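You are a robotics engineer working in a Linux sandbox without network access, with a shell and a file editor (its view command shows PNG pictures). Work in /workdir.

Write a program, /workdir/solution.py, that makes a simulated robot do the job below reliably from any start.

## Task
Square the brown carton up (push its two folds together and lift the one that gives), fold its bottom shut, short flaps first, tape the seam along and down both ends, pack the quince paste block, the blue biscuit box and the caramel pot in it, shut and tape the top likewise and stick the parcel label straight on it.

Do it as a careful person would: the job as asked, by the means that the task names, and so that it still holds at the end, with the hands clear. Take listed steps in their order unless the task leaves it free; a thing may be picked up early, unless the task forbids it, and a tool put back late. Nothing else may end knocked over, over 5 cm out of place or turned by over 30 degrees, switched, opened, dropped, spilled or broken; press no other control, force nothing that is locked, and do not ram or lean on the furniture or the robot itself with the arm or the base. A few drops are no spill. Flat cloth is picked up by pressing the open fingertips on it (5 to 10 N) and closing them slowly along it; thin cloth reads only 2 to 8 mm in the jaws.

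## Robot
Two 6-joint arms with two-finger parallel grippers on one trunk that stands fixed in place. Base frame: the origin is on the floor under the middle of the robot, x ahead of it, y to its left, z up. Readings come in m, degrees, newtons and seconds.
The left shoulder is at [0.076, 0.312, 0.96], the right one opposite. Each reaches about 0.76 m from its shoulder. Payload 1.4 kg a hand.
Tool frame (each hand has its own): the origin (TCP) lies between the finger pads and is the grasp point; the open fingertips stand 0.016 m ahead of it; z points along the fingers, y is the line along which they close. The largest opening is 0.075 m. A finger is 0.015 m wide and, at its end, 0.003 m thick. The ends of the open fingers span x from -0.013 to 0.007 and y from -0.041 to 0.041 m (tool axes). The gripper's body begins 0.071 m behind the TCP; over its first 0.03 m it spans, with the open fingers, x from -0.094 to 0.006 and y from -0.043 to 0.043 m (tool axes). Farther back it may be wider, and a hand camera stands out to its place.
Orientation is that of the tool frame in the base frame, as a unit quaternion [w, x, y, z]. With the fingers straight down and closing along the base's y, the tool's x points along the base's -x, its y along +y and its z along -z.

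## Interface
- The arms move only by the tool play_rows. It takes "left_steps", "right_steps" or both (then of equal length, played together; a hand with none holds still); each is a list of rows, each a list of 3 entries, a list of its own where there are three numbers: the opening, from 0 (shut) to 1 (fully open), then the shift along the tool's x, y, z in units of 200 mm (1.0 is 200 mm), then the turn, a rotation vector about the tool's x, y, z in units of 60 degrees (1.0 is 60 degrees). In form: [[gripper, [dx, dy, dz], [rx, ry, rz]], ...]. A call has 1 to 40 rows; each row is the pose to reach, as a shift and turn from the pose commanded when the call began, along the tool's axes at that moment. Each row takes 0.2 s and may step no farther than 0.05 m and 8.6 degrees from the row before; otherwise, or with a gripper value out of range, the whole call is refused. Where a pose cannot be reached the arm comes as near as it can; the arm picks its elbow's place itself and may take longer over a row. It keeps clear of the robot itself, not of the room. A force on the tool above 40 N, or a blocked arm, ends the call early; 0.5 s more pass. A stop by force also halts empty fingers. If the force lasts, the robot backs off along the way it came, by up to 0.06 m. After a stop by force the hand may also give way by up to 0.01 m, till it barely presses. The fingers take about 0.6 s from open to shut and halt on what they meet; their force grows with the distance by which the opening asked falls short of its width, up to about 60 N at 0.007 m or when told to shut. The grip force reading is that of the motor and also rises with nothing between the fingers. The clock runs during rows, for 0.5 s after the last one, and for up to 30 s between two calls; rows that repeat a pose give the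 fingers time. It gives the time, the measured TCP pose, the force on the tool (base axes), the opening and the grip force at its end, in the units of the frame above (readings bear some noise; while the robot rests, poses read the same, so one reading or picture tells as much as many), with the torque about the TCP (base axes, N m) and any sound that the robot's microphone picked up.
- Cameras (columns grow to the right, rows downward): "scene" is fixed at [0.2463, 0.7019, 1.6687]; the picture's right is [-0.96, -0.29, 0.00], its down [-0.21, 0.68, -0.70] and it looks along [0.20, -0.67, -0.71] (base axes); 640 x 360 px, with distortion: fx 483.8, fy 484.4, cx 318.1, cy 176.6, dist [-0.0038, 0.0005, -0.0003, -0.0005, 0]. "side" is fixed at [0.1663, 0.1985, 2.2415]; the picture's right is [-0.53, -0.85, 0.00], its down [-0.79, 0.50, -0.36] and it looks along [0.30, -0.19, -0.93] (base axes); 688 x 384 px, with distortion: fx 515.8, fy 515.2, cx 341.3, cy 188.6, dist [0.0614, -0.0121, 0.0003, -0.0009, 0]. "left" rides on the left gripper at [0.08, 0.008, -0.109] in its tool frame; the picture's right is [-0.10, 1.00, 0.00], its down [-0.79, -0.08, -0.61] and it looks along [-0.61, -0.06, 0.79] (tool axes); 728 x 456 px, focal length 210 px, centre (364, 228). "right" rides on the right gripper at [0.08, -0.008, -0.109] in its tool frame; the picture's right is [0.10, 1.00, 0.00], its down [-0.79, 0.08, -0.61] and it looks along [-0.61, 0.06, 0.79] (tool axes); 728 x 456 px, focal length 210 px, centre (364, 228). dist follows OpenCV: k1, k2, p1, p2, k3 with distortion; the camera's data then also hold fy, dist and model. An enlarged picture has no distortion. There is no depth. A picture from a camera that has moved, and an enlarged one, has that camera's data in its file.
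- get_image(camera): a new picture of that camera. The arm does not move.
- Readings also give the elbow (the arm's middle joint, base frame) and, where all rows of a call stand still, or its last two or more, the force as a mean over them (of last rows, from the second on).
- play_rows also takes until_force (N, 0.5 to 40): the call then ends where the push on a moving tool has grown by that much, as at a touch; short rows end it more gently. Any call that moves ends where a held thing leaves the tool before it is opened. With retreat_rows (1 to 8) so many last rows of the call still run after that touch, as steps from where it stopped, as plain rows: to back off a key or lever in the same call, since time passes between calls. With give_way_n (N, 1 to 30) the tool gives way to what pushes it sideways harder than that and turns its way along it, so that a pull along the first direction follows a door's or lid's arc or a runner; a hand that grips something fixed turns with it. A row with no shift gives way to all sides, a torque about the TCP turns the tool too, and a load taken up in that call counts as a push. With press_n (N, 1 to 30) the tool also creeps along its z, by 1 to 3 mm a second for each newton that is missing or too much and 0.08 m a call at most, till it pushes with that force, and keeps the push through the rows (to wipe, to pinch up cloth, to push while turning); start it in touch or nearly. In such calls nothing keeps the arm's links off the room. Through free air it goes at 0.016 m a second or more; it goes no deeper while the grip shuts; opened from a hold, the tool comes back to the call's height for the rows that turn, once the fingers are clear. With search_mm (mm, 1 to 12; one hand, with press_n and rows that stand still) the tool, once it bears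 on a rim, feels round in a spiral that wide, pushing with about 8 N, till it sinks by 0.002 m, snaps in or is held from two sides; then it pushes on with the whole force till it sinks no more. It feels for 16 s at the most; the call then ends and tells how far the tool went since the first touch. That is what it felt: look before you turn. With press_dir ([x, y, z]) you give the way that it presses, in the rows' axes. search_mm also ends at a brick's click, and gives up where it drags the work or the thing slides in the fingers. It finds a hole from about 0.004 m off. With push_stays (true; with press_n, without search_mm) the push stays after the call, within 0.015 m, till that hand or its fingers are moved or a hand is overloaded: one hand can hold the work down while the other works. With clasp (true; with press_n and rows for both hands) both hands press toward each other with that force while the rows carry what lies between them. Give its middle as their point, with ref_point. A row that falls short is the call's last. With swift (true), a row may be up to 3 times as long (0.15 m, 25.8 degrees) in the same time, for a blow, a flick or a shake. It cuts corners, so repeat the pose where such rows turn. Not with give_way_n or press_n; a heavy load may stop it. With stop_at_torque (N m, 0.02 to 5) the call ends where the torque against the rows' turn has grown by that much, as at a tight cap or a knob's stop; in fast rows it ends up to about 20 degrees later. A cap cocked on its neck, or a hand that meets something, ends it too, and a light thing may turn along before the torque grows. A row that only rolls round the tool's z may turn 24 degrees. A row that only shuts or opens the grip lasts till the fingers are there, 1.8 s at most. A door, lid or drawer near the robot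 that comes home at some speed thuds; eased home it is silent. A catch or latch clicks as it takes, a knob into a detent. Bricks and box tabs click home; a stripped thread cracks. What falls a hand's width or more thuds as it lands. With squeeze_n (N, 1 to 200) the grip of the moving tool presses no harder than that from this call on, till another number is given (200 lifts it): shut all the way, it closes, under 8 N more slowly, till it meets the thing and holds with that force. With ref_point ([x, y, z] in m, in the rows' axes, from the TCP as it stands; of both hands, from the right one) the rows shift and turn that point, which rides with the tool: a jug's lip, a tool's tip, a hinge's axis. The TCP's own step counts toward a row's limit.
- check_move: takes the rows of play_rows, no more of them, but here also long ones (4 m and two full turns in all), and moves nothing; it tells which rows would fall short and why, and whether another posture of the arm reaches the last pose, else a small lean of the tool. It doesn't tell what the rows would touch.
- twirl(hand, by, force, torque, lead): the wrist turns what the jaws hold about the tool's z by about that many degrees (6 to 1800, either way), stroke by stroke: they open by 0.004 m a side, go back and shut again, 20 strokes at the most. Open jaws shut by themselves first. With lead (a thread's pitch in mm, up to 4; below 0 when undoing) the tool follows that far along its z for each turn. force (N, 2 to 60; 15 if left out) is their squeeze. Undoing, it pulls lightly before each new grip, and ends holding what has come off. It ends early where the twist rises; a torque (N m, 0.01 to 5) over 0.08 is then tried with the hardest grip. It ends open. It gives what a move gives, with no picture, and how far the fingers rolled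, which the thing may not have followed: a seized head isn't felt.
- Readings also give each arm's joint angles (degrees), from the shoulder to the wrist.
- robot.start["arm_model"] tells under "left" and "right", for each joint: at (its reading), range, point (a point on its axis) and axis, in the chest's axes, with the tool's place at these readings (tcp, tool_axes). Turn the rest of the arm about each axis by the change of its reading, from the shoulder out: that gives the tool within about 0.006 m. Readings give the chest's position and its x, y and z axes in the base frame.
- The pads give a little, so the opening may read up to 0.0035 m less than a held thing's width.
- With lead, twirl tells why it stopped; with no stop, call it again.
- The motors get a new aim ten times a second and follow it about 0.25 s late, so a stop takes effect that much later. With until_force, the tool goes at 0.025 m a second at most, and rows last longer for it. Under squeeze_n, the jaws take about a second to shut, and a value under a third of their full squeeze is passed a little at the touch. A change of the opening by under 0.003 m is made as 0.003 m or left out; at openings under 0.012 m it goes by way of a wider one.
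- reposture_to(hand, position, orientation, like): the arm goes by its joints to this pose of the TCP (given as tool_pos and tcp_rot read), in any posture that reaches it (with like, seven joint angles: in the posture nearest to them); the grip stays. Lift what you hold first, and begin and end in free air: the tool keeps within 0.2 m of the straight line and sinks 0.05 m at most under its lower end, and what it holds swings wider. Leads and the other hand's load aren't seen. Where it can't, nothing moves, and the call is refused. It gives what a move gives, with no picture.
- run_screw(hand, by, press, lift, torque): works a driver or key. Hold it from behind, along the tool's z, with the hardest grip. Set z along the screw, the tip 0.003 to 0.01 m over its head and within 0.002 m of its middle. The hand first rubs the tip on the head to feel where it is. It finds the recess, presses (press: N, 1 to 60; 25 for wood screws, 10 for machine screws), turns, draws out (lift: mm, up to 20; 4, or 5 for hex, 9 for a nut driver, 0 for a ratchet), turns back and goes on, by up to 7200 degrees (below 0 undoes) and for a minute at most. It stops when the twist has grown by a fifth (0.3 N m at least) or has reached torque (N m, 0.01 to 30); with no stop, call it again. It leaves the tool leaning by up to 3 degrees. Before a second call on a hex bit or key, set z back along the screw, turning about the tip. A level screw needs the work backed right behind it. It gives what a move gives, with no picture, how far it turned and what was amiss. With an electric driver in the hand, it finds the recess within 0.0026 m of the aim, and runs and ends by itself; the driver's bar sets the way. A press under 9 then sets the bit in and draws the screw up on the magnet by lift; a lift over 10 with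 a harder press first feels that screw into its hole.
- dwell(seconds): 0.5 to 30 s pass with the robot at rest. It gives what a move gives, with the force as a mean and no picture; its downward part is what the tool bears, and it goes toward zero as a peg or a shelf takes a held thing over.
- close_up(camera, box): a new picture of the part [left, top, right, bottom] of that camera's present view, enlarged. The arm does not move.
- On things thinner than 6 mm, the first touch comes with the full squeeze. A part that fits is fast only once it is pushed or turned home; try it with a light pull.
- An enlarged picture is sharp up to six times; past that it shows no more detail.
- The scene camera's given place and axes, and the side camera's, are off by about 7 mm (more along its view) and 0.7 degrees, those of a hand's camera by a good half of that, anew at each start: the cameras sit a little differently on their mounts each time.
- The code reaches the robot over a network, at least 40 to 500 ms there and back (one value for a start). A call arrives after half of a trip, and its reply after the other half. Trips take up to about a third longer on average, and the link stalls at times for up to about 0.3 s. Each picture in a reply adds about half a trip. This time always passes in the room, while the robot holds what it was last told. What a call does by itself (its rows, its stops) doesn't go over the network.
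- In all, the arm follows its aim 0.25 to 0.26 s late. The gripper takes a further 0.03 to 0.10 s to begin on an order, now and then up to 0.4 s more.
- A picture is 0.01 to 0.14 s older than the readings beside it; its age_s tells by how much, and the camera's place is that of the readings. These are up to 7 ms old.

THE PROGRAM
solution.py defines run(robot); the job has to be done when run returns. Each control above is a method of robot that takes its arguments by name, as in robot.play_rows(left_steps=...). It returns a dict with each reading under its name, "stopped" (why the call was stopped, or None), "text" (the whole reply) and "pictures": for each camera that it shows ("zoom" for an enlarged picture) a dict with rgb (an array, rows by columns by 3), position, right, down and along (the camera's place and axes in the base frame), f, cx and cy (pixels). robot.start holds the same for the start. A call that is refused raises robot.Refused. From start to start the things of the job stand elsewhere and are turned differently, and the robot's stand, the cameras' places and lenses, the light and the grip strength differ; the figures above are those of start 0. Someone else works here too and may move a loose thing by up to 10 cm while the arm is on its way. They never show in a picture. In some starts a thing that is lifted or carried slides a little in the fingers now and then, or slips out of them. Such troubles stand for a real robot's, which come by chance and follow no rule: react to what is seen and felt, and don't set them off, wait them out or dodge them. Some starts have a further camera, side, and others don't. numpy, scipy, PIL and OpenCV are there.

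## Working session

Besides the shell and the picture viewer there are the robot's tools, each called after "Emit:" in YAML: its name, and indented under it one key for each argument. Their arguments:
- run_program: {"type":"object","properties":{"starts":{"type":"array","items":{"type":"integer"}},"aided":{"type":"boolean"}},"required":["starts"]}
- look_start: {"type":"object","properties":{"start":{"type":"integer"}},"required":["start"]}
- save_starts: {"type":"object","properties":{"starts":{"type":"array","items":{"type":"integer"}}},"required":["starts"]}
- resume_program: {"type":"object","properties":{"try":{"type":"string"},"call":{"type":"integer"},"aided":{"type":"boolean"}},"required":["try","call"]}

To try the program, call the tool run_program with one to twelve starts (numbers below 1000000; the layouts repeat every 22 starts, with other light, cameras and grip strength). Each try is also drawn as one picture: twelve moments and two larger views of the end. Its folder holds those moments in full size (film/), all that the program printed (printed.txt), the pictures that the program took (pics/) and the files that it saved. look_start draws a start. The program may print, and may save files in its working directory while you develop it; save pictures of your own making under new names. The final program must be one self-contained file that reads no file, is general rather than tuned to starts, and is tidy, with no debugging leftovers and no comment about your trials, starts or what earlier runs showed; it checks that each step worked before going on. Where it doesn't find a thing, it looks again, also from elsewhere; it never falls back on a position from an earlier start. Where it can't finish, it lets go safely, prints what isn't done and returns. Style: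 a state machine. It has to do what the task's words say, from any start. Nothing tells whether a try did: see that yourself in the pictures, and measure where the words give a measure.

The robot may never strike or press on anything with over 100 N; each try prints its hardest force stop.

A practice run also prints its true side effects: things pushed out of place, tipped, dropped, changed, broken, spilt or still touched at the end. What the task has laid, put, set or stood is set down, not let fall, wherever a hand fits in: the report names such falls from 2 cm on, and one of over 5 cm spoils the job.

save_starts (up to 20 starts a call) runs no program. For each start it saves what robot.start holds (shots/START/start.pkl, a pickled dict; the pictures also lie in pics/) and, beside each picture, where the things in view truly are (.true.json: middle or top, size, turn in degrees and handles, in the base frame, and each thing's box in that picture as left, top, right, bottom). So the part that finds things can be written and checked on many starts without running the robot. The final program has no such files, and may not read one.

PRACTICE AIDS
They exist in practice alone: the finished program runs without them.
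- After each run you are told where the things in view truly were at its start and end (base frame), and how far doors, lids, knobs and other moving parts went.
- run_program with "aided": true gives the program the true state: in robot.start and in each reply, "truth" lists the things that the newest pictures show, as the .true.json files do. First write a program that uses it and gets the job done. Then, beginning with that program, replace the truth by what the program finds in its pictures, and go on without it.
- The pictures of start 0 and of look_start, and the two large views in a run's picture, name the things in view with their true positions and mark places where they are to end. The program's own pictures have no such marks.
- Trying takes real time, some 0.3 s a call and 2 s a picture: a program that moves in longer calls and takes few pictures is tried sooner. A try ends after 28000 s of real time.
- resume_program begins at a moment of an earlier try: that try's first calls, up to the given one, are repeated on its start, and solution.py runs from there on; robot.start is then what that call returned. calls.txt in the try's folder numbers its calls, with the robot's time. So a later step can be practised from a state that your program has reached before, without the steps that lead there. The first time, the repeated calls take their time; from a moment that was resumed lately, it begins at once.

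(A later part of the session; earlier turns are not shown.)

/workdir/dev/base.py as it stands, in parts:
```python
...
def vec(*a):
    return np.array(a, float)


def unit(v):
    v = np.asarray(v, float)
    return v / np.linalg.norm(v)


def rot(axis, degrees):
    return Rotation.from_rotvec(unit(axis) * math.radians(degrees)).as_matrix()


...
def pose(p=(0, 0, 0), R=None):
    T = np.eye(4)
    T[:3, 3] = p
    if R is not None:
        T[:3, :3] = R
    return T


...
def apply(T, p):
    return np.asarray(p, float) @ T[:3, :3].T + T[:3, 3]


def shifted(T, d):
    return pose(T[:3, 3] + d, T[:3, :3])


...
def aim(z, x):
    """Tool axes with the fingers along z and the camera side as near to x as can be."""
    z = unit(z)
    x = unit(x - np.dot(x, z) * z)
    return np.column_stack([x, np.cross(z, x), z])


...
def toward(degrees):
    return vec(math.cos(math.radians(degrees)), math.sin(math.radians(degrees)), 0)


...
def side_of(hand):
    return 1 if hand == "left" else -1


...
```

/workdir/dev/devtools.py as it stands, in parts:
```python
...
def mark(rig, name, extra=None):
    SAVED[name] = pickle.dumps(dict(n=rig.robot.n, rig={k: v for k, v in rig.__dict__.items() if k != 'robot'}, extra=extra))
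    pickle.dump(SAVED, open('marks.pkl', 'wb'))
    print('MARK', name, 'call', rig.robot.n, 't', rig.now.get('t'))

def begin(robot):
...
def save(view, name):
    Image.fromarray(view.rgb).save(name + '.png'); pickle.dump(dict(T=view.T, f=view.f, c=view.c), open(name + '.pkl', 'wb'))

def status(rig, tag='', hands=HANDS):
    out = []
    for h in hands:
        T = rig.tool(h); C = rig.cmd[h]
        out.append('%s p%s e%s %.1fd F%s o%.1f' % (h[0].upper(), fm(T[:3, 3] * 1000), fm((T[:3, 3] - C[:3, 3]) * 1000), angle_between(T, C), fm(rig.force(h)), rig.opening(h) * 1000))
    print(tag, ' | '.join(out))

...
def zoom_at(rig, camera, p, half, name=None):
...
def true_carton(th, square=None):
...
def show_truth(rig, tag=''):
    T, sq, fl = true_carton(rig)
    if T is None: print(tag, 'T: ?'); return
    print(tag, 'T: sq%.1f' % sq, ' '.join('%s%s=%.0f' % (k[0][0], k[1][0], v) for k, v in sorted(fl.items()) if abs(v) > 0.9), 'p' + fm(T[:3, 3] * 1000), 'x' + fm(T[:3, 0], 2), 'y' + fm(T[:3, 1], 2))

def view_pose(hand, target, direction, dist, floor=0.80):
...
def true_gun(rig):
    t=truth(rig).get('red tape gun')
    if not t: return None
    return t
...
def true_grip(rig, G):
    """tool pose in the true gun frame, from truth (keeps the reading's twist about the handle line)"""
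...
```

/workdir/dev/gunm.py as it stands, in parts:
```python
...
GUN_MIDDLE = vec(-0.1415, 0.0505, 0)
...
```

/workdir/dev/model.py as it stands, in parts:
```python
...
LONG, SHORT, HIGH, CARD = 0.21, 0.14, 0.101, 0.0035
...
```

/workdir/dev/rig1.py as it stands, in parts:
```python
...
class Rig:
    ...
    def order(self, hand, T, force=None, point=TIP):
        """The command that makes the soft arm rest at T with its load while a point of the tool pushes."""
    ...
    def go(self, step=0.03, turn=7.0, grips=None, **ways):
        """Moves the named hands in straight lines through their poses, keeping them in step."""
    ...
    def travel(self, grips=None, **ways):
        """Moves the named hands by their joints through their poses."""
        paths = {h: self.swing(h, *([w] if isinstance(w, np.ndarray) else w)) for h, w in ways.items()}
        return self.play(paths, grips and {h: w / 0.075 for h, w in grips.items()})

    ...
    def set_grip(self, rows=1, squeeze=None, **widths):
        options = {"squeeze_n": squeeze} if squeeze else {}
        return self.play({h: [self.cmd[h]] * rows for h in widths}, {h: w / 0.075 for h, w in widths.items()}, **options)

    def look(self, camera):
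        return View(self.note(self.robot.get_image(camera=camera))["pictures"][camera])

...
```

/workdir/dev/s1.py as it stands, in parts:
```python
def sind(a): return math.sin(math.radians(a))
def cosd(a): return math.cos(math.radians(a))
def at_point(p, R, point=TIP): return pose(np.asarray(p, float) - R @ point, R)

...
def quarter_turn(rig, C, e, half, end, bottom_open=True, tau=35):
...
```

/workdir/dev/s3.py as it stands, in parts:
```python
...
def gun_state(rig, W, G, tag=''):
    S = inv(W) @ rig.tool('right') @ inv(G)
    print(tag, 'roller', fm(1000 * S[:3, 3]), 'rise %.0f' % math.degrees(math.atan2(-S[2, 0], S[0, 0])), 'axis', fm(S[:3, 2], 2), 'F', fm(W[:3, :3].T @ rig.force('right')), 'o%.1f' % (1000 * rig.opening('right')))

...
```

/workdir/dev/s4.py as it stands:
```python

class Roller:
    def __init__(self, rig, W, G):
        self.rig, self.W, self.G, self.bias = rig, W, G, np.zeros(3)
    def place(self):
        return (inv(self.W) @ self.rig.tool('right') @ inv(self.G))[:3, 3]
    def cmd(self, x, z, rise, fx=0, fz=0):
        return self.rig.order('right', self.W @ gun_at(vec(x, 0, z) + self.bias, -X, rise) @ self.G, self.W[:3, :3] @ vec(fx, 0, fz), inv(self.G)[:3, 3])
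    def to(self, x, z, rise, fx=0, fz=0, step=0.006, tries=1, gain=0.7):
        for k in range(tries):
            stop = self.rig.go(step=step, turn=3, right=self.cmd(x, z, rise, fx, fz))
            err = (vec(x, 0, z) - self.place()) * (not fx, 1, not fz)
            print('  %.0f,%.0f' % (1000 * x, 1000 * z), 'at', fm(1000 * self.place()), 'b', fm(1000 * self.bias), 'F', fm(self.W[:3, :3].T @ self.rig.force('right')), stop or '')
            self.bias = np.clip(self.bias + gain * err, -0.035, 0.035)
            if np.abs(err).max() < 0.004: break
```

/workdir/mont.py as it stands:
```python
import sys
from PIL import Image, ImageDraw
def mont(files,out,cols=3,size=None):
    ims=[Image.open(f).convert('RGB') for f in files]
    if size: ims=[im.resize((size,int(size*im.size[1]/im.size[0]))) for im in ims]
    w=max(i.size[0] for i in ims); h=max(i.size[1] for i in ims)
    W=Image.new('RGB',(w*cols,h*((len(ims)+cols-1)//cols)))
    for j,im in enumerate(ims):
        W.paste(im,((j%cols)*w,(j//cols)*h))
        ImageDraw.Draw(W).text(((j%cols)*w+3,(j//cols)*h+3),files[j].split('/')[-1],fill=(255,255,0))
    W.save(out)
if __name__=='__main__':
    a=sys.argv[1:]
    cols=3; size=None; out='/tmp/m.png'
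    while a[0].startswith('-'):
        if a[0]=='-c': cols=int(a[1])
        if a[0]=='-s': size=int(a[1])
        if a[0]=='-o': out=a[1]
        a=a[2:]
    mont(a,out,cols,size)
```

Emit:
resume_program:
  try: "032_start13"
  call: 99
  aided: true

```text
start 13: the program ran to its end; ended at 268 s after 42 calls; force stops 0; side effects: gal carton front bottom is still touched; gal gun is still touched; picture: runs/036_start13/film.png
truly, at the start (base frame, m): brown carton middle [0.475, -0.08, 0.742], turned -90.0 degrees; quince paste block middle [0.361, 0.182, 0.758], turned -178.0 degrees; brown carton inside top [0.43, -0.08, 0.813], turned -90.0 degrees; blue biscuit box middle [0.61, 0.275, 0.761], turned -114.0 degrees; caramel pot middle [0.45, 0.358, 0.764], turned 125.0 degrees; parcel label middle [0.665, 0.11, 0.815], turned -90.0 degrees; brown carton front bottom flap middle [0.389, -0.08, 0.742], turned to 0.0 degrees (shut 90.0, open 0.0); brown carton left bottom flap middle [0.393, -0.045, 0.748], turned to 0.0 degrees (shut 90.0, open 0.0); brown carton back bottom flap middle [0.389, -0.22, 0.751], turned to 0.0 degrees (shut 90.0, open 0.0); brown carton right bottom flap middle [0.393, -0.255, 0.744], turned to -0.0 degrees (shut 90.0, open 0.0); brown carton left wall middle [0.475, -0.045, 0.748], turned to 2.0 degrees (shut 90.0, open 0.0); brown carton back wall middle [0.475, -0.22, 0.751], turned to 178.0 degrees (shut 90.0, open 0.0); brown carton right wall middle [0.475, -0.255, 0.744], turned to 2.0 degrees (shut 90.0, open 0.0); brown carton left top flap middle [0.557, -0.045, 0.748], turned to 0.0 degrees (shut 90.0, open 0.0); brown carton front top flap middle [0.561, -0.08, 0.742], turned to 0.0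 degrees (shut 90.0, open 0.0); brown carton back top flap middle [0.561, -0.22, 0.751], turned to 0.0 degrees (shut 90.0, open 0.0)
truly, at the end (base frame, m): brown carton middle [0.514, -0.142, 0.861], turned 164.0 degrees; quince paste block middle [0.361, 0.182, 0.758], turned -178.0 degrees; brown carton inside top [0.495, -0.212, 0.906], turned 164.0 degrees; blue biscuit box middle [0.61, 0.275, 0.761], turned -114.0 degrees; caramel pot middle [0.45, 0.358, 0.764], turned 125.0 degrees; parcel label middle [0.665, 0.11, 0.815], turned -90.0 degrees; brown carton front bottom flap middle [0.504, -0.177, 0.912], turned to 90.3 degrees (shut 90.0, open 0.0); brown carton right bottom flap middle [0.43, -0.192, 0.908], turned to 90.0 degrees (shut 90.0, open 0.0); red tape gun middle [0.42, -0.185, 1.062], turned -12.0 degrees; brown carton back bottom flap middle [0.491, -0.248, 0.912], turned to 90.2 degrees (shut 90.0, open 0.0); brown carton right wall middle [0.395, -0.184, 0.861], turned to 92.5 degrees (shut 90.0, open 0.0); brown carton left bottom flap middle [0.566, -0.233, 0.908], turned to 90.0 degrees (shut 90.0, open 0.0); brown carton back wall middle [0.481, -0.282, 0.861], turned to 87.5 degrees (shut 90.0, open 0.0); brown carton front top flap middle [0.514, -0.143, 0.775], turned to 0.6 degrees (shut 90.0, open 0.0); brown carton left wall middle [0.601, -0.241, 0.861], turned to 92.5 degrees (shut 90.0, open 0.0); brown carton right top flap middle [0.395, -0.184, 0.779], turned to -0.0 degrees (shut 90.0, open 0.0)
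truly, parts that move: brown carton front bottom flap turns from 90 (shut) to 0 (open) degrees: 0 at the start, 0 to 90.4 on the way, 90.3 at the end; brown carton left bottom flap turns from 90 (shut) to 0 (open) degrees: 0 at the start, 0 to 90 on the way, 90 at the end; brown carton back bottom flap turns from 90 (shut) to 0 (open) degrees: 0 at the start, 0 to 90.4 on the way, 90.2 at the end; brown carton right bottom flap turns from 90 (shut) to 0 (open) degrees: -0 at the start, -0 to 90 on the way, 90 at the end; brown carton left wall turns from 90 (shut) to 0 (open) degrees: 2 at the start, 2 to 92.5 on the way, 92.5 at the end; brown carton back wall turns from 90 (shut) to 0 (open) degrees: 178 at the start, 87.5 to 178 on the way, 87.5 at the end; brown carton right wall turns from 90 (shut) to 0 (open) degrees: 2 at the start, 2 to 92.5 on the way, 92.5 at the end; brown carton left top flap turns from 90 (shut) to 0 (open) degrees: 0 at the start, 0 to 0 on the way, -0 at the end
  130,-42 at (128,-1,-43) b (0,0,0) F (5,0,-3) 
   [call 102 play_rows] heard: rip
  120,-42 at (109,4,-38) b (1,0,1) F (14,-0,-3) 
   [call 103 play_rows] heard: rip
  120,-22 at (110,3,-22) b (1,-2,-2) F (-2,-1,-8) 
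   [call 104 play_rows] heard: rip
  120,-6 at (111,5,-5) b (1,-4,-2) F (-1,-0,-6) 
  120,-4 at (115,-4,-0) b (1,-8,-3) F (-6,1,-5) 
  122,22 at (121,-5,14) b (1,-5,-6) F (2,-0,-5) 
  122,22 at (118,-2,18) b (2,-1,-0) F (1,-0,-4) 
  102,22 at (109,0,26) b (5,0,2) F (6,-0,-1) 
  102,22 at (104,-0,24) b (0,-0,-0) F (9,-1,-1) 
   [call 112 play_rows] heard: rip
  100,14 at (98,-8,10) b (-1,-0,-2) F (1,-1,8) 
  80,14 at (97,-6,10) b (1,6,-2) F (4,-2,8) 
   [call 115 play_rows] heard: rip
  60,14 at (73,-3,11) b (-11,10,-2) F (4,0,6) 
   [call 116 play_rows] heard: rip
  45,14 at (48,1,11) b (-20,12,-2) F (4,-1,7) 
 T: sq92.5 bb=90 fb=90 lb=90 rb=90 p(477,-206,861) x(0.00,0.00,-1.00) y(0.95,-0.32,0.00)
   [call 121 play_rows] heard: rip
  20,14 at (11,2,10) b (-22,11,-2) F (2,-0,5) 
   [call 122 play_rows] heard: rip, rip
  -10,14 at (-15,1,10) b (-16,10,-2) F (2,-1,6) 
   [call 123 play_rows] heard: rip, rip
  -40,14 at (-47,-1,9) b (-12,9,-2) F (1,1,4) 
   [call 124 play_rows] heard: rip
  -70,14 at (-73,-1,8) b (-7,9,-2) F (1,-1,5) 
   [call 125 play_rows] heard: rip
  -95,14 at (-98,-1,5) b (-5,10,-2) F (2,-2,5) 
MARK edge call 126 t 246.5
  -100,20 at (-101,8,23) b (-3,10,-2) F (-1,-0,-6) 
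  -127,16 at (-125,5,23) b (-2,4,-3) F (2,-0,-3) 
  -127,16 at (-127,2,16) b (-3,1,-8) F (-1,1,-2) 
  -127,-10 at (-129,-0,-13) b (-3,-0,-9) F (0,0,-4) 
   [call 132 play_rows] heard: rip
  -120,-10 at (-56,-21,49) b (-2,-0,-7) F (-0,-2,-3) 
   [call 133 play_rows] heard: snap
  -120,-30 at (-49,-6,15) b (-2,15,-35) F (-0,-1,-1) 
  -120,-50 at (-41,4,15) b (-2,19,-35) F (-1,-2,-1) 
MARK low call 135 t 260.6
  -120,-50 at (-32,17,14) b (-2,17,-35) F (-1,-0,-1) 
   [call 138 play_rows] heard: rip
  -120,-50 at (-18,13,12) b (-2,5,-35) F (-2,1,-1) 
   [call 140 play_rows] heard: rip
  -120,-50 at (-1,12,11) b (-2,-4,-35) F (-3,2,2) 
 T: sq92.5 bb=90 fb=90 lb=90 rb=90 p(495,-212,861) x(0.00,-0.00,-1.00) y(0.96,-0.27,0.00)
MARK cut call 141 t 267.3
```

```bash
cd /workdir && d=$(ls -d runs/* | tail -1); head -22 $d/printed.txt | cut -c1-200; python3 mont.py -c 3 -s 560 $d/{a,b,c,d,e,f,g55,g65,g75}.png
```

```text
  130,-42 at (128,-1,-43) b (0,0,0) F (5,0,-3) 
   [call 102 play_rows] heard: rip
  120,-42 at (109,4,-38) b (1,0,1) F (14,-0,-3) 
   [call 103 play_rows] heard: rip
  120,-22 at (110,3,-22) b (1,-2,-2) F (-2,-1,-8) 
   [call 104 play_rows] heard: rip
  120,-6 at (111,5,-5) b (1,-4,-2) F (-1,-0,-6) 
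  120,-4 at (115,-4,-0) b (1,-8,-3) F (-6,1,-5) 
  122,22 at (121,-5,14) b (1,-5,-6) F (2,-0,-5) 
  122,22 at (118,-2,18) b (2,-1,-0) F (1,-0,-4) 
  102,22 at (109,0,26) b (5,0,2) F (6,-0,-1) 
  102,22 at (104,-0,24) b (0,-0,-0) F (9,-1,-1) 
   [call 112 play_rows] heard: rip
  100,14 at (98,-8,10) b (-1,-0,-2) F (1,-1,8) 
  80,14 at (97,-6,10) b (1,6,-2) F (4,-2,8) 
   [call 115 play_rows] heard: rip
  60,14 at (73,-3,11) b (-11,10,-2) F (4,0,6) 
   [call 116 play_rows] heard: rip
  45,14 at (48,1,11) b (-20,12,-2) F (4,-1,7) 
 T: sq92.5 bb=90 fb=90 lb=90 rb=90 p(477,-206,861) x(0.00,0.00,-1.00) y(0.95,-0.32,0.00)
   [call 121 play_rows] heard: rip
  20,14 at (11,2,10) b (-22,11,-2) F (2,-0,5) 
```

View /tmp/m.png

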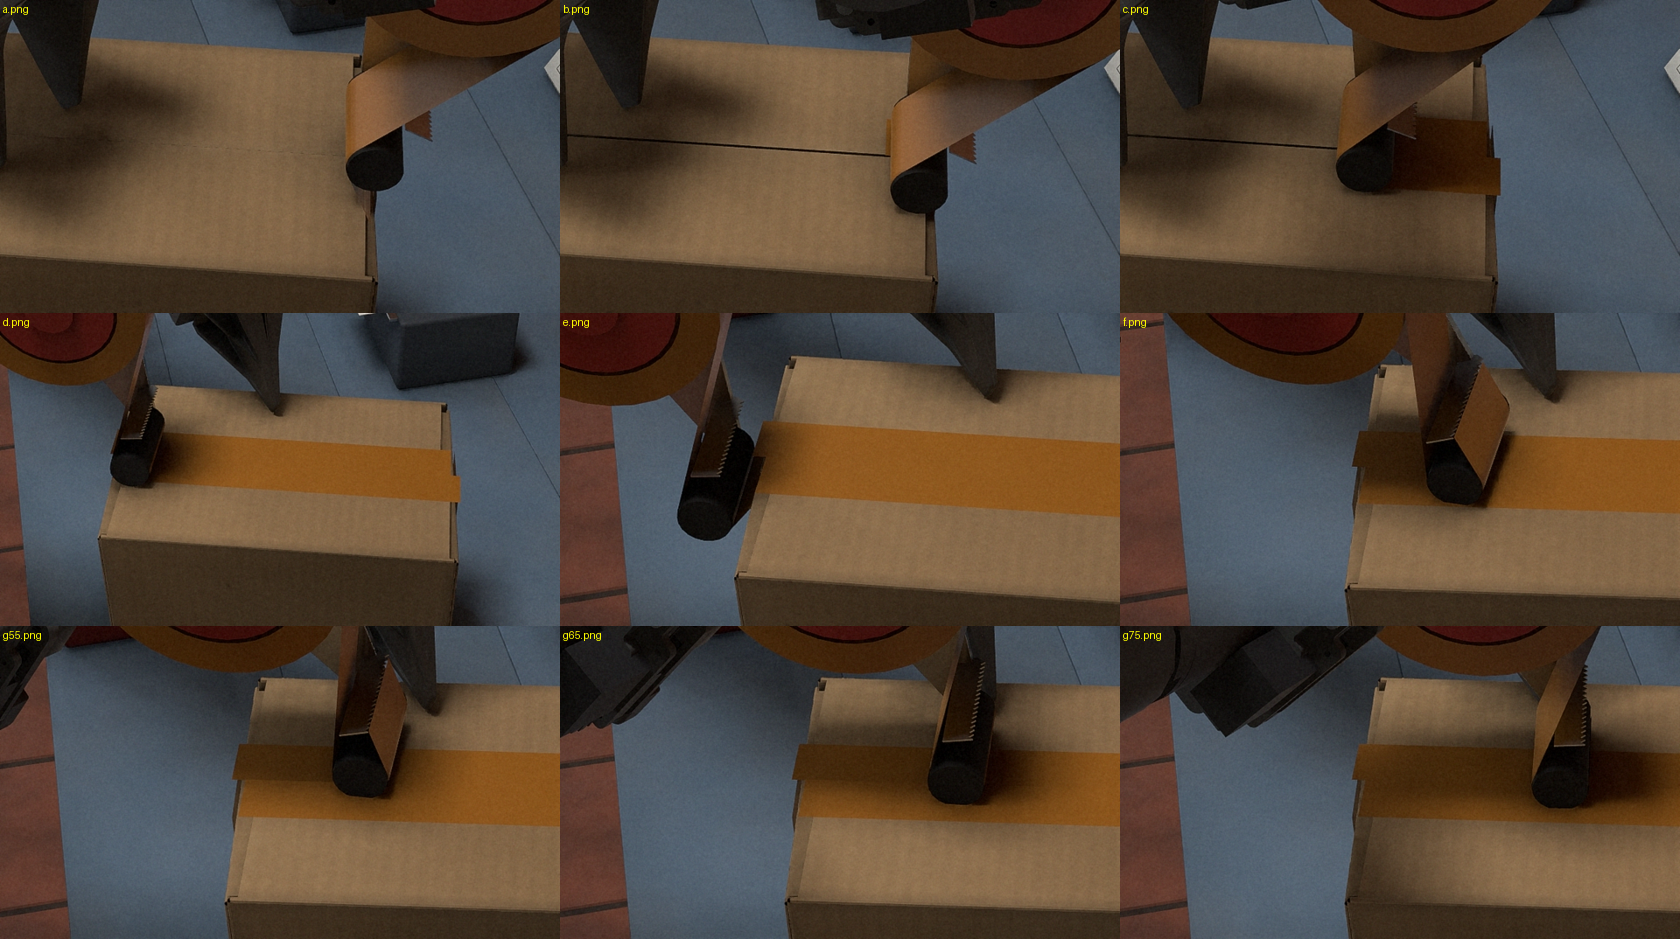

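```bash
cd /workdir/dev
cat > e24.py <<'E'
#parts base.py cam.py model.py gunm.py rig1.py s1.py s2.py s3.py s4.py
def run(robot):
    rig,(W,G,b)=begin(robot)
    r=Roller(rig,W,G); r.bias=b
    def shot(n,x=0,h=0.07): zoom_at(rig,'scene',apply(W,(x,0,-0.02)),h,n); gun_state(rig,W,true_grip(rig,G),n)
    corner = vec(0.006, 0, 0.016)
    def at(x,y,z,hd,pitch,force=0): return rig.order('left', W@at_point((x,y,z),aim(cosd(pitch)*toward(hd)-sind(pitch)*Z,-Z),corner), -force * Z, corner)
    rig.go(step=0.015,left=at(0.0,0.058,0.002,-55,32,17)); status(rig,'anchor',['left'])
    r.bias=vec(-0.003,0.002,-0.006)
    r.to(-0.1,0.018,45,step=0.012); r.to(-0.127,0.016,45); r.to(-0.125,-0.012,45,tries=2)
    r.to(-0.1205,-0.012,45,2); r.to(-0.1205,-0.012,45,3.5); r.to(-0.1205,-0.032,45,3.5); r.to(-0.1205,-0.052,45,3.5); shot('f',-0.09)
    mark(rig,'low',(W,G,r.bias))
    for a in (52,60,68,76):
        r.to(-0.1205,-0.052,a,3.5); shot('g%d'%a,-0.09)
    r.to(-0.14,-0.04,70); shot('h',-0.09)
    show_truth(rig); mark(rig,'cut',(W,G,r.bias))
E
python3 mk.py e24.py 36 edge
```

```text
try 036_start13 call 126
```

Emit:
resume_program:
  try: "036_start13"
  call: 126
  aided: true

```text
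start 13: the program ran to its end; ended at 271 s after 19 calls; force stops 0; side effects: gal carton front bottom is still touched; gal gun is still touched; picture: runs/037_start13/film.png
truly, at the start (base frame, m): brown carton middle [0.475, -0.08, 0.742], turned -90.0 degrees; quince paste block middle [0.361, 0.182, 0.758], turned -178.0 degrees; brown carton inside top [0.43, -0.08, 0.813], turned -90.0 degrees; blue biscuit box middle [0.61, 0.275, 0.761], turned -114.0 degrees; caramel pot middle [0.45, 0.358, 0.764], turned 125.0 degrees; parcel label middle [0.665, 0.11, 0.815], turned -90.0 degrees; brown carton front bottom flap middle [0.389, -0.08, 0.742], turned to 0.0 degrees (shut 90.0, open 0.0); brown carton left bottom flap middle [0.393, -0.045, 0.748], turned to 0.0 degrees (shut 90.0, open 0.0); brown carton back bottom flap middle [0.389, -0.22, 0.751], turned to 0.0 degrees (shut 90.0, open 0.0); brown carton right bottom flap middle [0.393, -0.255, 0.744], turned to -0.0 degrees (shut 90.0, open 0.0); brown carton left wall middle [0.475, -0.045, 0.748], turned to 2.0 degrees (shut 90.0, open 0.0); brown carton back wall middle [0.475, -0.22, 0.751], turned to 178.0 degrees (shut 90.0, open 0.0); brown carton right wall middle [0.475, -0.255, 0.744], turned to 2.0 degrees (shut 90.0, open 0.0); brown carton left top flap middle [0.557, -0.045, 0.748], turned to 0.0 degrees (shut 90.0, open 0.0); brown carton front top flap middle [0.561, -0.08, 0.742], turned to 0.0 degrees (shut 90.0, open 0.0); brown carton back top flap middle [0.561, -0.22, 0.751], turned to 0.0 degrees (shut 90.0, open 0.0)
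truly, at the end (base frame, m): brown carton middle [0.501, -0.135, 0.861], turned 162.0 degrees; quince paste block middle [0.361, 0.182, 0.758], turned -178.0 degrees; brown carton inside top [0.478, -0.203, 0.906], turned 162.0 degrees; blue biscuit box middle [0.61, 0.275, 0.761], turned -114.0 degrees; caramel pot middle [0.45, 0.358, 0.764], turned 125.0 degrees; parcel label middle [0.665, 0.11, 0.815], turned -90.0 degrees; brown carton front bottom flap middle [0.49, -0.169, 0.912], turned to 90.3 degrees (shut 90.0, open 0.0); brown carton right bottom flap middle [0.414, -0.18, 0.908], turned to 90.0 degrees (shut 90.0, open 0.0); red tape gun middle [0.338, -0.178, 1.007], turned -15.0 degrees; brown carton back bottom flap middle [0.473, -0.239, 0.912], turned to 90.2 degrees (shut 90.0, open 0.0); brown carton left bottom flap middle [0.548, -0.228, 0.908], turned to 90.0 degrees (shut 90.0, open 0.0); brown carton right wall middle [0.38, -0.171, 0.861], turned to 92.5 degrees (shut 90.0, open 0.0); brown carton back wall middle [0.461, -0.273, 0.861], turned to 87.5 degrees (shut 90.0, open 0.0); brown carton left wall middle [0.582, -0.238, 0.861], turned to 92.5 degrees (shut 90.0, open 0.0); brown carton front top flap middle [0.5, -0.137, 0.775], turned to 2.8 degrees (shut 90.0, open 0.0); brown carton right top flap middle [0.38, -0.17, 0.779], turned to -0.0 degrees (shut 90.0, open 0.0)
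truly, parts that move: brown carton front bottom flap turns from 90 (shut) to 0 (open) degrees: 0 at the start, 0 to 90.4 on the way, 90.3 at the end; brown carton left bottom flap turns from 90 (shut) to 0 (open) degrees: 0 at the start, 0 to 90 on the way, 90 at the end; brown carton back bottom flap turns from 90 (shut) to 0 (open) degrees: 0 at the start, 0 to 90.4 on the way, 90.2 at the end; brown carton right bottom flap turns from 90 (shut) to 0 (open) degrees: -0 at the start, -0 to 90 on the way, 90 at the end; brown carton left wall turns from 90 (shut) to 0 (open) degrees: 2 at the start, 2 to 92.5 on the way, 92.5 at the end; brown carton back wall turns from 90 (shut) to 0 (open) degrees: 178 at the start, 87.5 to 178 on the way, 87.5 at the end; brown carton right wall turns from 90 (shut) to 0 (open) degrees: 2 at the start, 2 to 92.5 on the way, 92.5 at the end; brown carton left top flap turns from 90 (shut) to 0 (open) degrees: 0 at the start, 0 to 0 on the way, 0 at the end
anchor L p(493,-136,912) e(61,-60,121) 26.1d F(-2,1,15) o0.0
  -100,18 at (-102,0,17) b (-3,2,-6) F (-1,1,-5) 
  -127,16 at (-124,3,20) b (-1,2,-5) F (1,-0,-3) 
  -125,-12 at (-127,0,-12) b (-3,-0,-8) F (-1,1,-3) 
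  -120,-12 at (-119,-2,-13) b (-2,-0,-8) F (-3,2,-6) 
  -120,-12 at (-118,-2,-13) b (-2,1,-7) F (-3,-0,-5) 
  -120,-32 at (-117,3,-26) b (-2,2,-6) F (-2,-0,-4) 
   [call 134 play_rows] heard: rip
  -120,-52 at (-117,2,-48) b (-2,0,-10) F (-2,1,-3) 
f roller (-120,5,-49) rise 43 axis (0.03,-1.00,-0.00) F (-2,1,-3) o21.8
MARK low call 135 t 259.8
   [call 136 play_rows] heard: snap
  -120,-52 at (-118,1,-55) b (-2,-2,-12) F (-5,2,-7) 
g52 roller (-121,2,-55) rise 50 axis (0.02,-1.00,-0.00) F (-5,2,-7) o21.8
  -120,-52 at (-121,3,-52) b (-2,-2,-10) F (-6,1,-3) 
g60 roller (-126,5,-52) rise 59 axis (0.03,-1.00,-0.02) F (-6,1,-3) o21.8
  -120,-52 at (-125,8,-46) b (-2,-4,-10) F (-8,-1,-1) 
g68 roller (-130,10,-45) rise 67 axis (0.06,-1.00,-0.04) F (-8,-1,-1) o21.8
  -120,-52 at (-129,12,-40) b (-2,-10,-15) F (-9,1,-2) 
g76 roller (-133,15,-38) rise 75 axis (0.06,-0.99,-0.09) F (-9,1,-2) o21.8
  -140,-40 at (-138,-16,-55) b (-2,-18,-23) F (1,0,-6) 
h roller (-140,-14,-55) rise 69 axis (0.02,-1.00,-0.02) F (1,0,-6) o21.8
 T: sq92.5 bb=90 fb=90 ft=3 lb=90 rb=90 p(478,-203,861) x(-0.00,-0.00,-1.00) y(0.95,-0.32,-0.00)
MARK cut call 145 t 271.0
```

```bash
cd /workdir && d=$(ls -d runs/* | tail -1); python3 mont.py -c 3 -s 560 $d/{f,g52,g60,g68,g76,h}.png
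```

```text
(no output)
```

View /tmp/m.png

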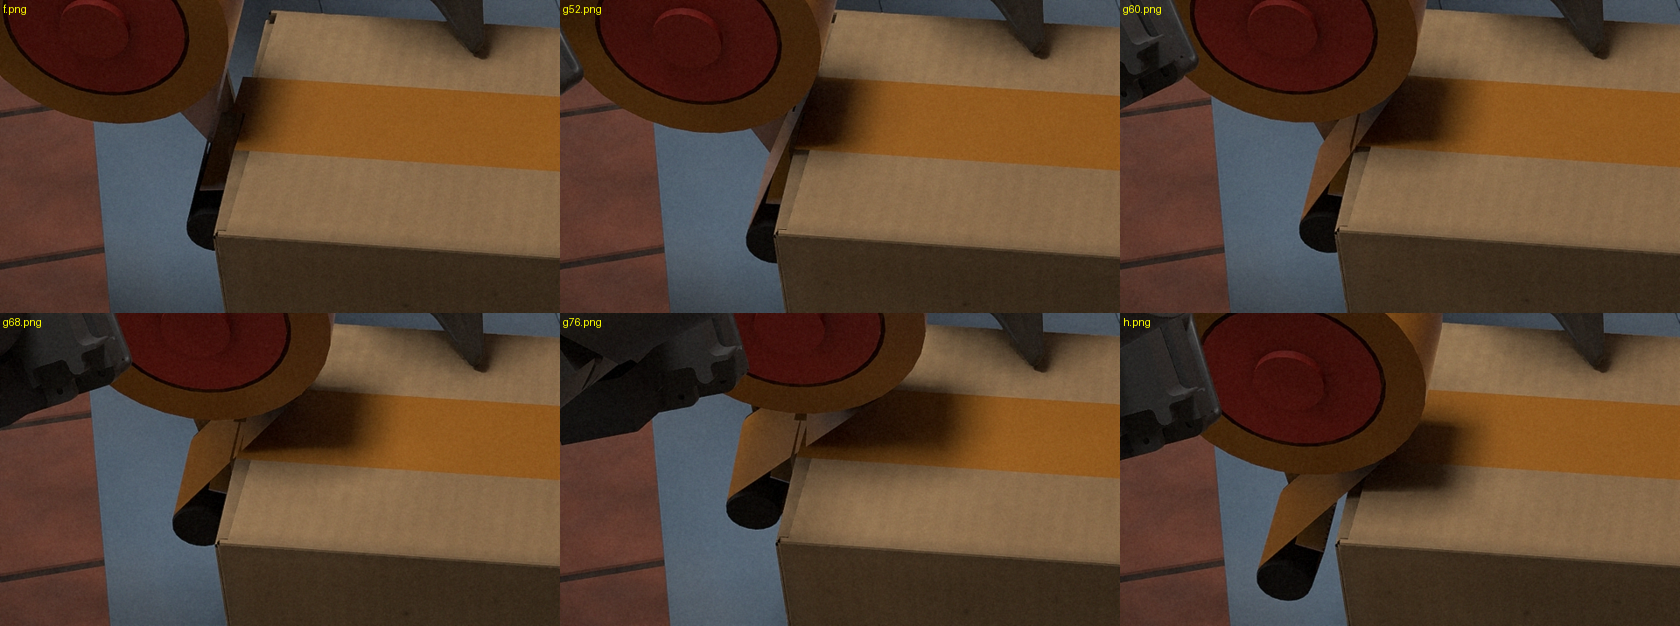

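```bash
cd /workdir/dev && cat >> s3.py <<'E'

def return_gun(rig, S, G):
    P = S @ G
    rig.travel(right=rig.order('right', shifted(P, 0.16 * Z)))
    rig.go(step=0.02, right=rig.order('right', shifted(P, 0.02 * Z))); status(rig, 'over', ['right'])
    rig.load['right'] = None
    rig.go(step=0.008, right=shifted(P, -0.002 * Z)); status(rig, 'down', ['right'])
    rig.set_grip(right=0.05, rows=2); rig.go(step=0.02, right=[P @ pose(-0.06 * Z), shifted(P @ pose(-0.08 * Z), 0.08 * Z)])
E
cat > e25.py <<'E'
#parts base.py cam.py model.py gunm.py rig1.py s1.py s2.py s3.py s4.py
def run(robot):
    rig,(W,G,b)=begin(robot)
    r=Roller(rig,W,G)
    corner = vec(0.006, 0, 0.016)
    def at(x,y,z,hd,pitch,force=0): return rig.order('left', W@at_point((x,y,z),aim(cosd(pitch)*toward(hd)-sind(pitch)*Z,-Z),corner), -force * Z, corner)
    rig.go(step=0.02,right=[r.cmd(-0.15,-0.03,60),r.cmd(-0.14,0.04,50)],left=[at(0,0.058,0.002,-55,32),at(0,0.06,0.03,-55,32),at(-0.05,0.14,0.05,-55,32)])
    rig.go(right=shifted(r.cmd(-0.0,0.05,50),-0.15*W[:3,1]))
    return_gun(rig,pose((0.514,-0.466,0.769),rot(Z,9))@pose(-GUN_MIDDLE),G)
    rig.travel(left=pose((0.35,0.1,1.05),aim(-Z+0.5*X,-X)), right=pose((0.4,-0.42,1.03),aim(-Z+0.5*X,-X)))
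    rig.look('side'); print(true_gun(rig)); show_truth(rig); mark(rig,'taped')
    for n,h,s in (('near','left',-1),('far','right',1)):
        p=apply(W,(s*0.108,0,-0.03)); best=max((view_pose(h,p,W[:3,:3]@vec(-s*dx,-side_of(h)*dy,-dz),0.22,0.86) for dx in (0.4,0.7,1) for dy in (0.3,1) for dz in (0.4,0.8)),key=lambda b:b[0])
        print(n,best[0]); up=shifted(best[1],0.08*Z)
        rig.travel(**{h:[up,best[1]]}); zoom_at(rig,h,p,0.08,n); rig.travel(**{h:[up,pose((0.35,0.35*side_of(h),1.05),aim(-Z+0.5*X,-X))]})
E
python3 mk.py e25.py 37 cut
```

```text
try 037_start13 call 145
```

Emit:
resume_program:
  try: "037_start13"
  call: 145
  aided: true

```text
start 13: the program ran to its end; ended at 311 s after 17 calls; force stops 0; side effects: none; picture: runs/038_start13/film.png
truly, at the start (base frame, m): brown carton middle [0.475, -0.08, 0.742], turned -90.0 degrees; quince paste block middle [0.361, 0.182, 0.758], turned -178.0 degrees; brown carton inside top [0.43, -0.08, 0.813], turned -90.0 degrees; blue biscuit box middle [0.61, 0.275, 0.761], turned -114.0 degrees; caramel pot middle [0.45, 0.358, 0.764], turned 125.0 degrees; parcel label middle [0.665, 0.11, 0.815], turned -90.0 degrees; brown carton front bottom flap middle [0.389, -0.08, 0.742], turned to 0.0 degrees (shut 90.0, open 0.0); brown carton left bottom flap middle [0.393, -0.045, 0.748], turned to 0.0 degrees (shut 90.0, open 0.0); brown carton back bottom flap middle [0.389, -0.22, 0.751], turned to 0.0 degrees (shut 90.0, open 0.0); brown carton right bottom flap middle [0.393, -0.255, 0.744], turned to -0.0 degrees (shut 90.0, open 0.0); brown carton left wall middle [0.475, -0.045, 0.748], turned to 2.0 degrees (shut 90.0, open 0.0); brown carton back wall middle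 [0.475, -0.22, 0.751], turned to 178.0 degrees (shut 90.0, open 0.0); brown carton right wall middle [0.475, -0.255, 0.744], turned to 2.0 degrees (shut 90.0, open 0.0); brown carton left top flap middle [0.557, -0.045, 0.748], turned to 0.0 degrees (shut 90.0, open 0.0); brown carton front top flap middle [0.561, -0.08, 0.742], turned to 0.0 degrees (shut 90.0, open 0.0); brown carton back top flap middle [0.561, -0.22, 0.751], turned to 0.0 degrees (shut 90.0, open 0.0)
truly, at the end (base frame, m): brown carton middle [0.501, -0.136, 0.861], turned 162.0 degrees; quince paste block middle [0.361, 0.182, 0.758], turned -178.0 degrees; brown carton inside top [0.478, -0.204, 0.906], turned 162.0 degrees; blue biscuit box middle [0.61, 0.275, 0.761], turned -114.0 degrees; caramel pot middle [0.45, 0.358, 0.764], turned 125.0 degrees; parcel label middle [0.665, 0.11, 0.815], turned -90.0 degrees; brown carton back bottom flap middle [0.472, -0.24, 0.912], turned to 90.2 degrees (shut 90.0, open 0.0); brown carton right bottom flap middle [0.414, -0.181, 0.908], turned to 90.0 degrees (shut 90.0, open 0.0); brown carton back wall middle [0.461, -0.274, 0.861], turned to 87.5 degrees (shut 90.0, open 0.0); brown carton right wall middle [0.379, -0.171, 0.861], turned to 92.5 degrees (shut 90.0, open 0.0); brown carton front bottom flap middle [0.489, -0.17, 0.912], turned to 90.3 degrees (shut 90.0, open 0.0); brown carton left bottom flap middle [0.548, -0.229, 0.908], turned to 90.0 degrees (shut 90.0, open 0.0); brown carton back top flap middle [0.461, -0.274, 0.775], turned to -0.2 degrees (shut 90.0, open 0.0); brown carton left wall middle [0.582, -0.239, 0.861], turned to 92.5 degrees (shut 90.0, open 0.0); brown carton right top flap middle [0.379, -0.171,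 0.779], turned to -0.0 degrees (shut 90.0, open 0.0); red tape gun middle [0.538, -0.456, 0.769], turned 11.0 degrees
truly, parts that move: brown carton front bottom flap turns from 90 (shut) to 0 (open) degrees: 0 at the start, 0 to 90.3 on the way, 90.3 at the end; brown carton left bottom flap turns from 90 (shut) to 0 (open) degrees: 0 at the start, 0 to 90 on the way, 90 at the end; brown carton back bottom flap turns from 90 (shut) to 0 (open) degrees: 0 at the start, 0 to 90.3 on the way, 90.2 at the end; brown carton right bottom flap turns from 90 (shut) to 0 (open) degrees: -0 at the start, -0 to 90 on the way, 90 at the end; brown carton left wall turns from 90 (shut) to 0 (open) degrees: 2 at the start, 2 to 92.5 on the way, 92.5 at the end; brown carton back wall turns from 90 (shut) to 0 (open) degrees: 178 at the start, 87.5 to 178 on the way, 87.5 at the end; brown carton right wall turns from 90 (shut) to 0 (open) degrees: 2 at the start, 2 to 92.5 on the way, 92.5 at the end; brown carton left top flap turns from 90 (shut) to 0 (open) degrees: 0 at the start, 0 to 0 on the way, -0 at the end
   [call 147 play_rows] right hand out of reach, approached as far as the arm can: row 7 (row 7: joint 4 at its end (1 is at the shoulder); short by 0.007 m and 0.0 degrees)
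over R p(486,-481,809) e(1,19,1) 3.5d F(-1,0,-3) o21.8
down R p(480,-477,782) e(19,17,18) 3.2d F(-4,2,-1) o21.8
{'name': 'red tape gun', 'centre': [0.538, -0.456, 0.769], 'size': [0.307, 0.125, 0.058], 'yaw': 11.0, 'tilt': 0, 'foot_top_z': [0.74, 0.798], 'handles': [[0.449, -0.491, 0.769]]}
 T: sq92.5 bb=90 fb=90 lb=90 rb=90 p(478,-204,861) x(-0.00,0.00,-1.00) y(0.95,-0.32,-0.00)
MARK taped call 154 t 292.5
near 15.0
far 13.5
   [call 159 play_rows] right hand out of reach, approached as far as the arm can: row 11 (row 11: joint 4 at its end (1 is at the shoulder); short by 0.01 m and 4.0 degrees)
```

```bash
cd /workdir && d=$(ls -d runs/* | tail -1); python3 mont.py -c 2 -s 640 $d/{near,far}.png
```

```text
(no output)
```

View /tmp/m.png

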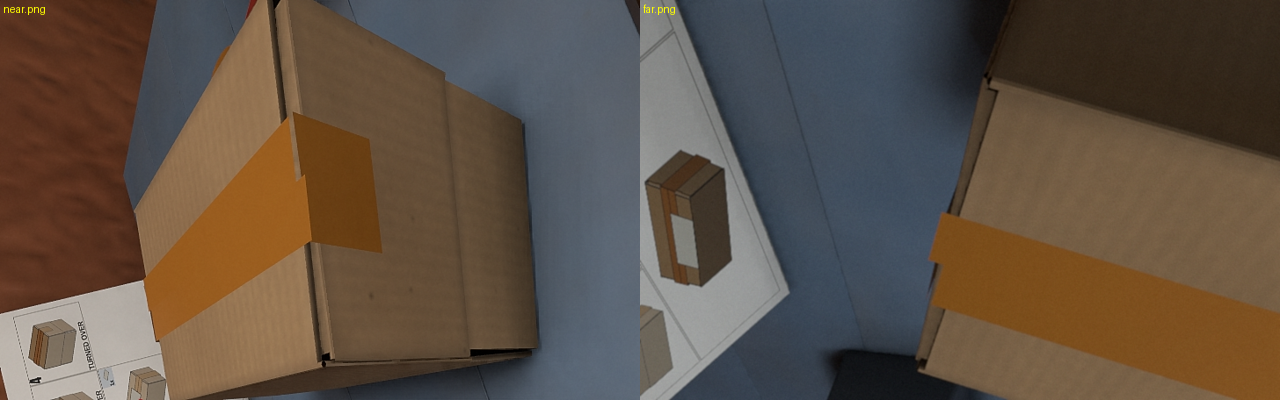

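```bash
cd /workdir/dev
cat > e26.py <<'E'
#parts base.py cam.py model.py gunm.py rig1.py s1.py s2.py s3.py s4.py
def run(robot):
    rig,_=begin(robot)
    rig.look('side'); C=true_carton(rig)[0]
    e=C[:3,2]*np.sign(C[1,2]); e[2]=0; e=unit(e)
    quarter_turn(rig,C,e,SHORT/2+CARD,(0.47,-0.12),bottom_open=False); mark(rig,'q1')
    rig.look('side'); C=true_carton(rig)[0]
    e=C[:3,2]*np.sign(C[1,2]); e[2]=0; e=unit(e)
    quarter_turn(rig,C,e,SHORT/2+CARD,(0.45,-0.10),bottom_open=False); mark(rig,'q2')
    save(rig.look('scene'),'end')
E
python3 mk.py e26.py 38 taped
```

```text
try 038_start13 call 154
```

Emit:
resume_program:
  try: "038_start13"
  call: 154
  aided: true

```text
start 13: the program ran to its end; ended at 329 s after 23 calls; force stops 0; side effects: none; picture: runs/039_start13/film.png
truly, at the start (base frame, m): brown carton middle [0.475, -0.08, 0.742], turned -90.0 degrees; quince paste block middle [0.361, 0.182, 0.758], turned -178.0 degrees; brown carton inside top [0.43, -0.08, 0.813], turned -90.0 degrees; blue biscuit box middle [0.61, 0.275, 0.761], turned -114.0 degrees; caramel pot middle [0.45, 0.358, 0.764], turned 125.0 degrees; parcel label middle [0.665, 0.11, 0.815], turned -90.0 degrees; brown carton front bottom flap middle [0.389, -0.08, 0.742], turned to 0.0 degrees (shut 90.0, open 0.0); brown carton left bottom flap middle [0.393, -0.045, 0.748], turned to 0.0 degrees (shut 90.0, open 0.0); brown carton back bottom flap middle [0.389, -0.22, 0.751], turned to 0.0 degrees (shut 90.0, open 0.0); brown carton right bottom flap middle [0.393, -0.255, 0.744], turned to -0.0 degrees (shut 90.0, open 0.0); brown carton left wall middle [0.475, -0.045, 0.748], turned to 2.0 degrees (shut 90.0, open 0.0); brown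 carton back wall middle [0.475, -0.22, 0.751], turned to 178.0 degrees (shut 90.0, open 0.0); brown carton right wall middle [0.475, -0.255, 0.744], turned to 2.0 degrees (shut 90.0, open 0.0); brown carton left top flap middle [0.557, -0.045, 0.748], turned to 0.0 degrees (shut 90.0, open 0.0); brown carton front top flap middle [0.561, -0.08, 0.742], turned to 0.0 degrees (shut 90.0, open 0.0); brown carton back top flap middle [0.561, -0.22, 0.751], turned to 0.0 degrees (shut 90.0, open 0.0)
truly, at the end (base frame, m): brown carton middle [0.314, -0.228, 0.742], turned -178.0 degrees; quince paste block middle [0.361, 0.182, 0.758], turned -178.0 degrees; brown carton inside top [0.312, -0.184, 0.813], turned -178.0 degrees; blue biscuit box middle [0.61, 0.275, 0.761], turned -114.0 degrees; caramel pot middle [0.45, 0.358, 0.764], turned 125.0 degrees; parcel label middle [0.665, 0.11, 0.815], turned -90.0 degrees; brown carton back bottom flap middle [0.318, -0.177, 0.85], turned to 90.2 degrees (shut 90.0, open 0.0); brown carton left bottom flap middle [0.386, -0.179, 0.815], turned to 89.9 degrees (shut 90.0, open 0.0); brown carton back wall middle [0.32, -0.228, 0.885], turned to 87.6 degrees (shut 90.0, open 0.0); brown carton front bottom flap middle [0.312, -0.178, 0.777], turned to 90.2 degrees (shut 90.0, open 0.0); brown carton left wall middle [0.423, -0.225, 0.814], turned to 92.4 degrees (shut 90.0, open 0.0); brown carton right wall middle [0.21, -0.231, 0.814], turned to 92.4 degrees (shut 90.0, open 0.0); brown carton back top flap middle [0.322, -0.314, 0.885], turned to -0.0 degrees (shut 90.0, open 0.0); label feeder middle [0.691, 0.11, 0.777], turned -90.0 degrees; brown carton left top flap middle [0.425, -0.308, 0.814], turned to 1.0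 degrees (shut 90.0, open 0.0); brown carton right top flap middle [0.212, -0.313, 0.814], turned to -0.0 degrees (shut 90.0, open 0.0)
truly, parts that move: brown carton front bottom flap turns from 90 (shut) to 0 (open) degrees: 0 at the start, 0 to 90.3 on the way, 90.2 at the end; brown carton left bottom flap turns from 90 (shut) to 0 (open) degrees: 0 at the start, 0 to 90 on the way, 89.9 at the end; brown carton back bottom flap turns from 90 (shut) to 0 (open) degrees: 0 at the start, 0 to 90.2 on the way, 90.2 at the end; brown carton right bottom flap turns from 90 (shut) to 0 (open) degrees: -0 at the start, -0 to 90 on the way, 89.9 at the end; brown carton left wall turns from 90 (shut) to 0 (open) degrees: 2 at the start, 2 to 92.5 on the way, 92.4 at the end; brown carton back wall turns from 90 (shut) to 0 (open) degrees: 178 at the start, 87.5 to 178 on the way, 87.6 at the end; brown carton right wall turns from 90 (shut) to 0 (open) degrees: 2 at the start, 2 to 92.5 on the way, 92.4 at the end; brown carton left top flap turns from 90 (shut) to 0 (open) degrees: 0 at the start, 0 to 1 on the way, 1 at the end
 hand out of reach, approached as far as the arm can: row 1 (row 1: joint 4 at its end (1 is at the shoulder); short by 0.013 m and 4.0 degrees)
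free T: sq92.4 bb=90 fb=90 ft=1 lb=90 rb=90 p(382,-93,814) x(-0.67,-0.74,0.00) y(0.74,-0.67,0.00)
   [call 165 play_rows] left hand out of reach, approached as far as the arm can: row 1 (row 1: joint 4 at its end (1 is at the shoulder); short by 0.024 m and 6.0 degrees)
MARK q1 call 165 t 313.2
room [[22, 52, 38], [-52, -261, -525]]
   [call 167 play_rows] right hand out of reach, approached as far as the arm can: row 2 (row 2: joint 4 at its end (1 is at the shoulder); short by 0.003 m and 4.0 degrees)
   [call 168 play_rows] right hand out of reach, approached as far as the arm can: row 1 (row 1: joint 4 at its end (1 is at the shoulder); short by 0.003 m and 4.0 degrees)
   [call 169 play_rows] right hand out of reach, approached as far as the arm can: row 1 (row 1: joint 4 at its end (1 is at the shoulder); short by 0.002 m and 4.0 degrees)
clasp L p(328,-75,849) e(9,1,13) 1.4d F(4,1,0) o60.5 | R p(552,-83,773) e(2,1,5) 1.2d F(-2,0,2) o59.7
 T: sq92.4 bb=90 fb=90 lb=90 lt=1 rb=90 p(314,-228,814) x(0.03,-1.00,0.00) y(1.00,0.03,0.00)
   [call 171 play_rows] right hand out of reach, approached as far as the arm can: row 9 (row 9: joint 4, 6 at its end (1 is at the shoulder); short by 0.001 m and 3.0 degrees)
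turned L p(340,-80,895) e(2,-1,4) 0.7d F(-0,-1,-2) o60.5 | R p(559,-62,826) e(0,0,0) 0.0d F(0,0,-0) o59.8
 T: sq92.4 bb=90 fb=90 lb=90 lt=1 rb=90 p(314,-228,814) x(0.03,-1.00,0.00) y(1.00,0.03,0.00)
   [call 173 play_rows] right hand out of reach, approached as far as the arm can: row 1 (row 1: joint 4, 6 at its end (1 is at the shoulder); short by 0.008 m and 7.0 degrees)
down T: sq92.4 bb=90 fb=90 lb=90 lt=1 rb=90 p(314,-228,814) x(0.03,-1.00,0.00) y(1.00,0.03,0.00)
   [call 174 play_rows] right hand out of reach, approached as far as the arm can: row 1 (row 1: joint 4, 6 at its end (1 is at the shoulder); short by 0.003 m and 7.0 degrees)
   [call 175 play_rows] right hand out of reach, approached as far as the arm can: row 1 (row 1: joint 4, 6 at its end (1 is at the shoulder); short by 0.003 m and 7.0 degrees)
free T: sq92.4 bb=90 fb=90 lb=90 lt=1 rb=90 p(314,-228,814) x(0.03,-1.00,0.00) y(1.00,0.03,0.00)
   [call 176 play_rows] right hand out of reach, approached as far as the arm can: row 1 (row 1: joint 4, 6 at its end (1 is at the shoulder); short by 0.005 m and 7.0 degrees)
MARK q2 call 176 t 328.8
```

```bash
cd /workdir && head -16 runs/039_start13/printed.txt | cut -c1-220; python3 mont.py -c 3 -s 560 runs/039_start13/film/0[3-8]*.png
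```

```text
room [[44, -66, -367], [28, 34, 5]]
clasp L p(510,-109,863) e(48,53,-25) 13.4d F(2,12,0) o60.5 | R p(473,-282,901) e(30,-30,21) 11.4d F(-3,-11,-0) o59.7
 T: sq92.5 bb=90 fb=90 lb=90 rb=90 p(484,-195,863) x(-0.01,-0.02,-1.00) y(0.96,-0.27,0.00)
turned L p(448,-51,827) e(-5,7,-8) 3.2d F(-3,3,1) o60.5 | R p(479,-169,929) e(24,9,42) 7.4d F(-3,1,1) o59.8
 T: sq92.5 bb=90 fb=90 ft=1 lb=90 rb=90 p(432,-133,865) x(-0.76,-0.65,-0.00) y(0.48,-0.56,-0.68)
down T: sq92.5 bb=90 fb=90 ft=1 lb=90 rb=90 p(406,-113,852) x(-0.71,-0.70,-0.00) y(0.63,-0.64,-0.44)
   [call 163 play_rows] left hand out of reach, approached as far as the arm can: row 1 (row 1: joint 4 at its end (1 is at the shoulder); short by 0.009 m and 4.0 degrees)
   [call 164 play_rows] left hand out of reach, approached as far as the arm can: row 1 (row 1: joint 4 at its end (1 is at the shoulder); short by 0.013 m and 4.0 degrees)
free T: sq92.4 bb=90 fb=90 ft=1 lb=90 rb=90 p(382,-93,814) x(-0.67,-0.74,0.00) y(0.74,-0.67,0.00)
   [call 165 play_rows] left hand out of reach, approached as far as the arm can: row 1 (row 1: joint 4 at its end (1 is at the shoulder); short by 0.024 m and 6.0 degrees)
MARK q1 call 165 t 313.2
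room [[22, 52, 38], [-52, -261, -525]]
   [call 167 play_rows] right hand out of reach, approached as far as the arm can: row 2 (row 2: joint 4 at its end (1 is at the shoulder); short by 0.003 m and 4.0 degrees)
   [call 168 play_rows] right hand out of reach, approached as far as the arm can: row 1 (row 1: joint 4 at its end (1 is at the shoulder); short by 0.003 m and 4.0 degrees)
   [call 169 play_rows] right hand out of reach, approached as far as the arm can: row 1 (row 1: joint 4 at its end (1 is at the shoulder); short by 0.002 m and 4.0 degrees)
clasp L p(328,-75,849) e(9,1,13) 1.4d F(4,1,0) o60.5 | R p(552,-83,773) e(2,1,5) 1.2d F(-2,0,2) o59.7
```

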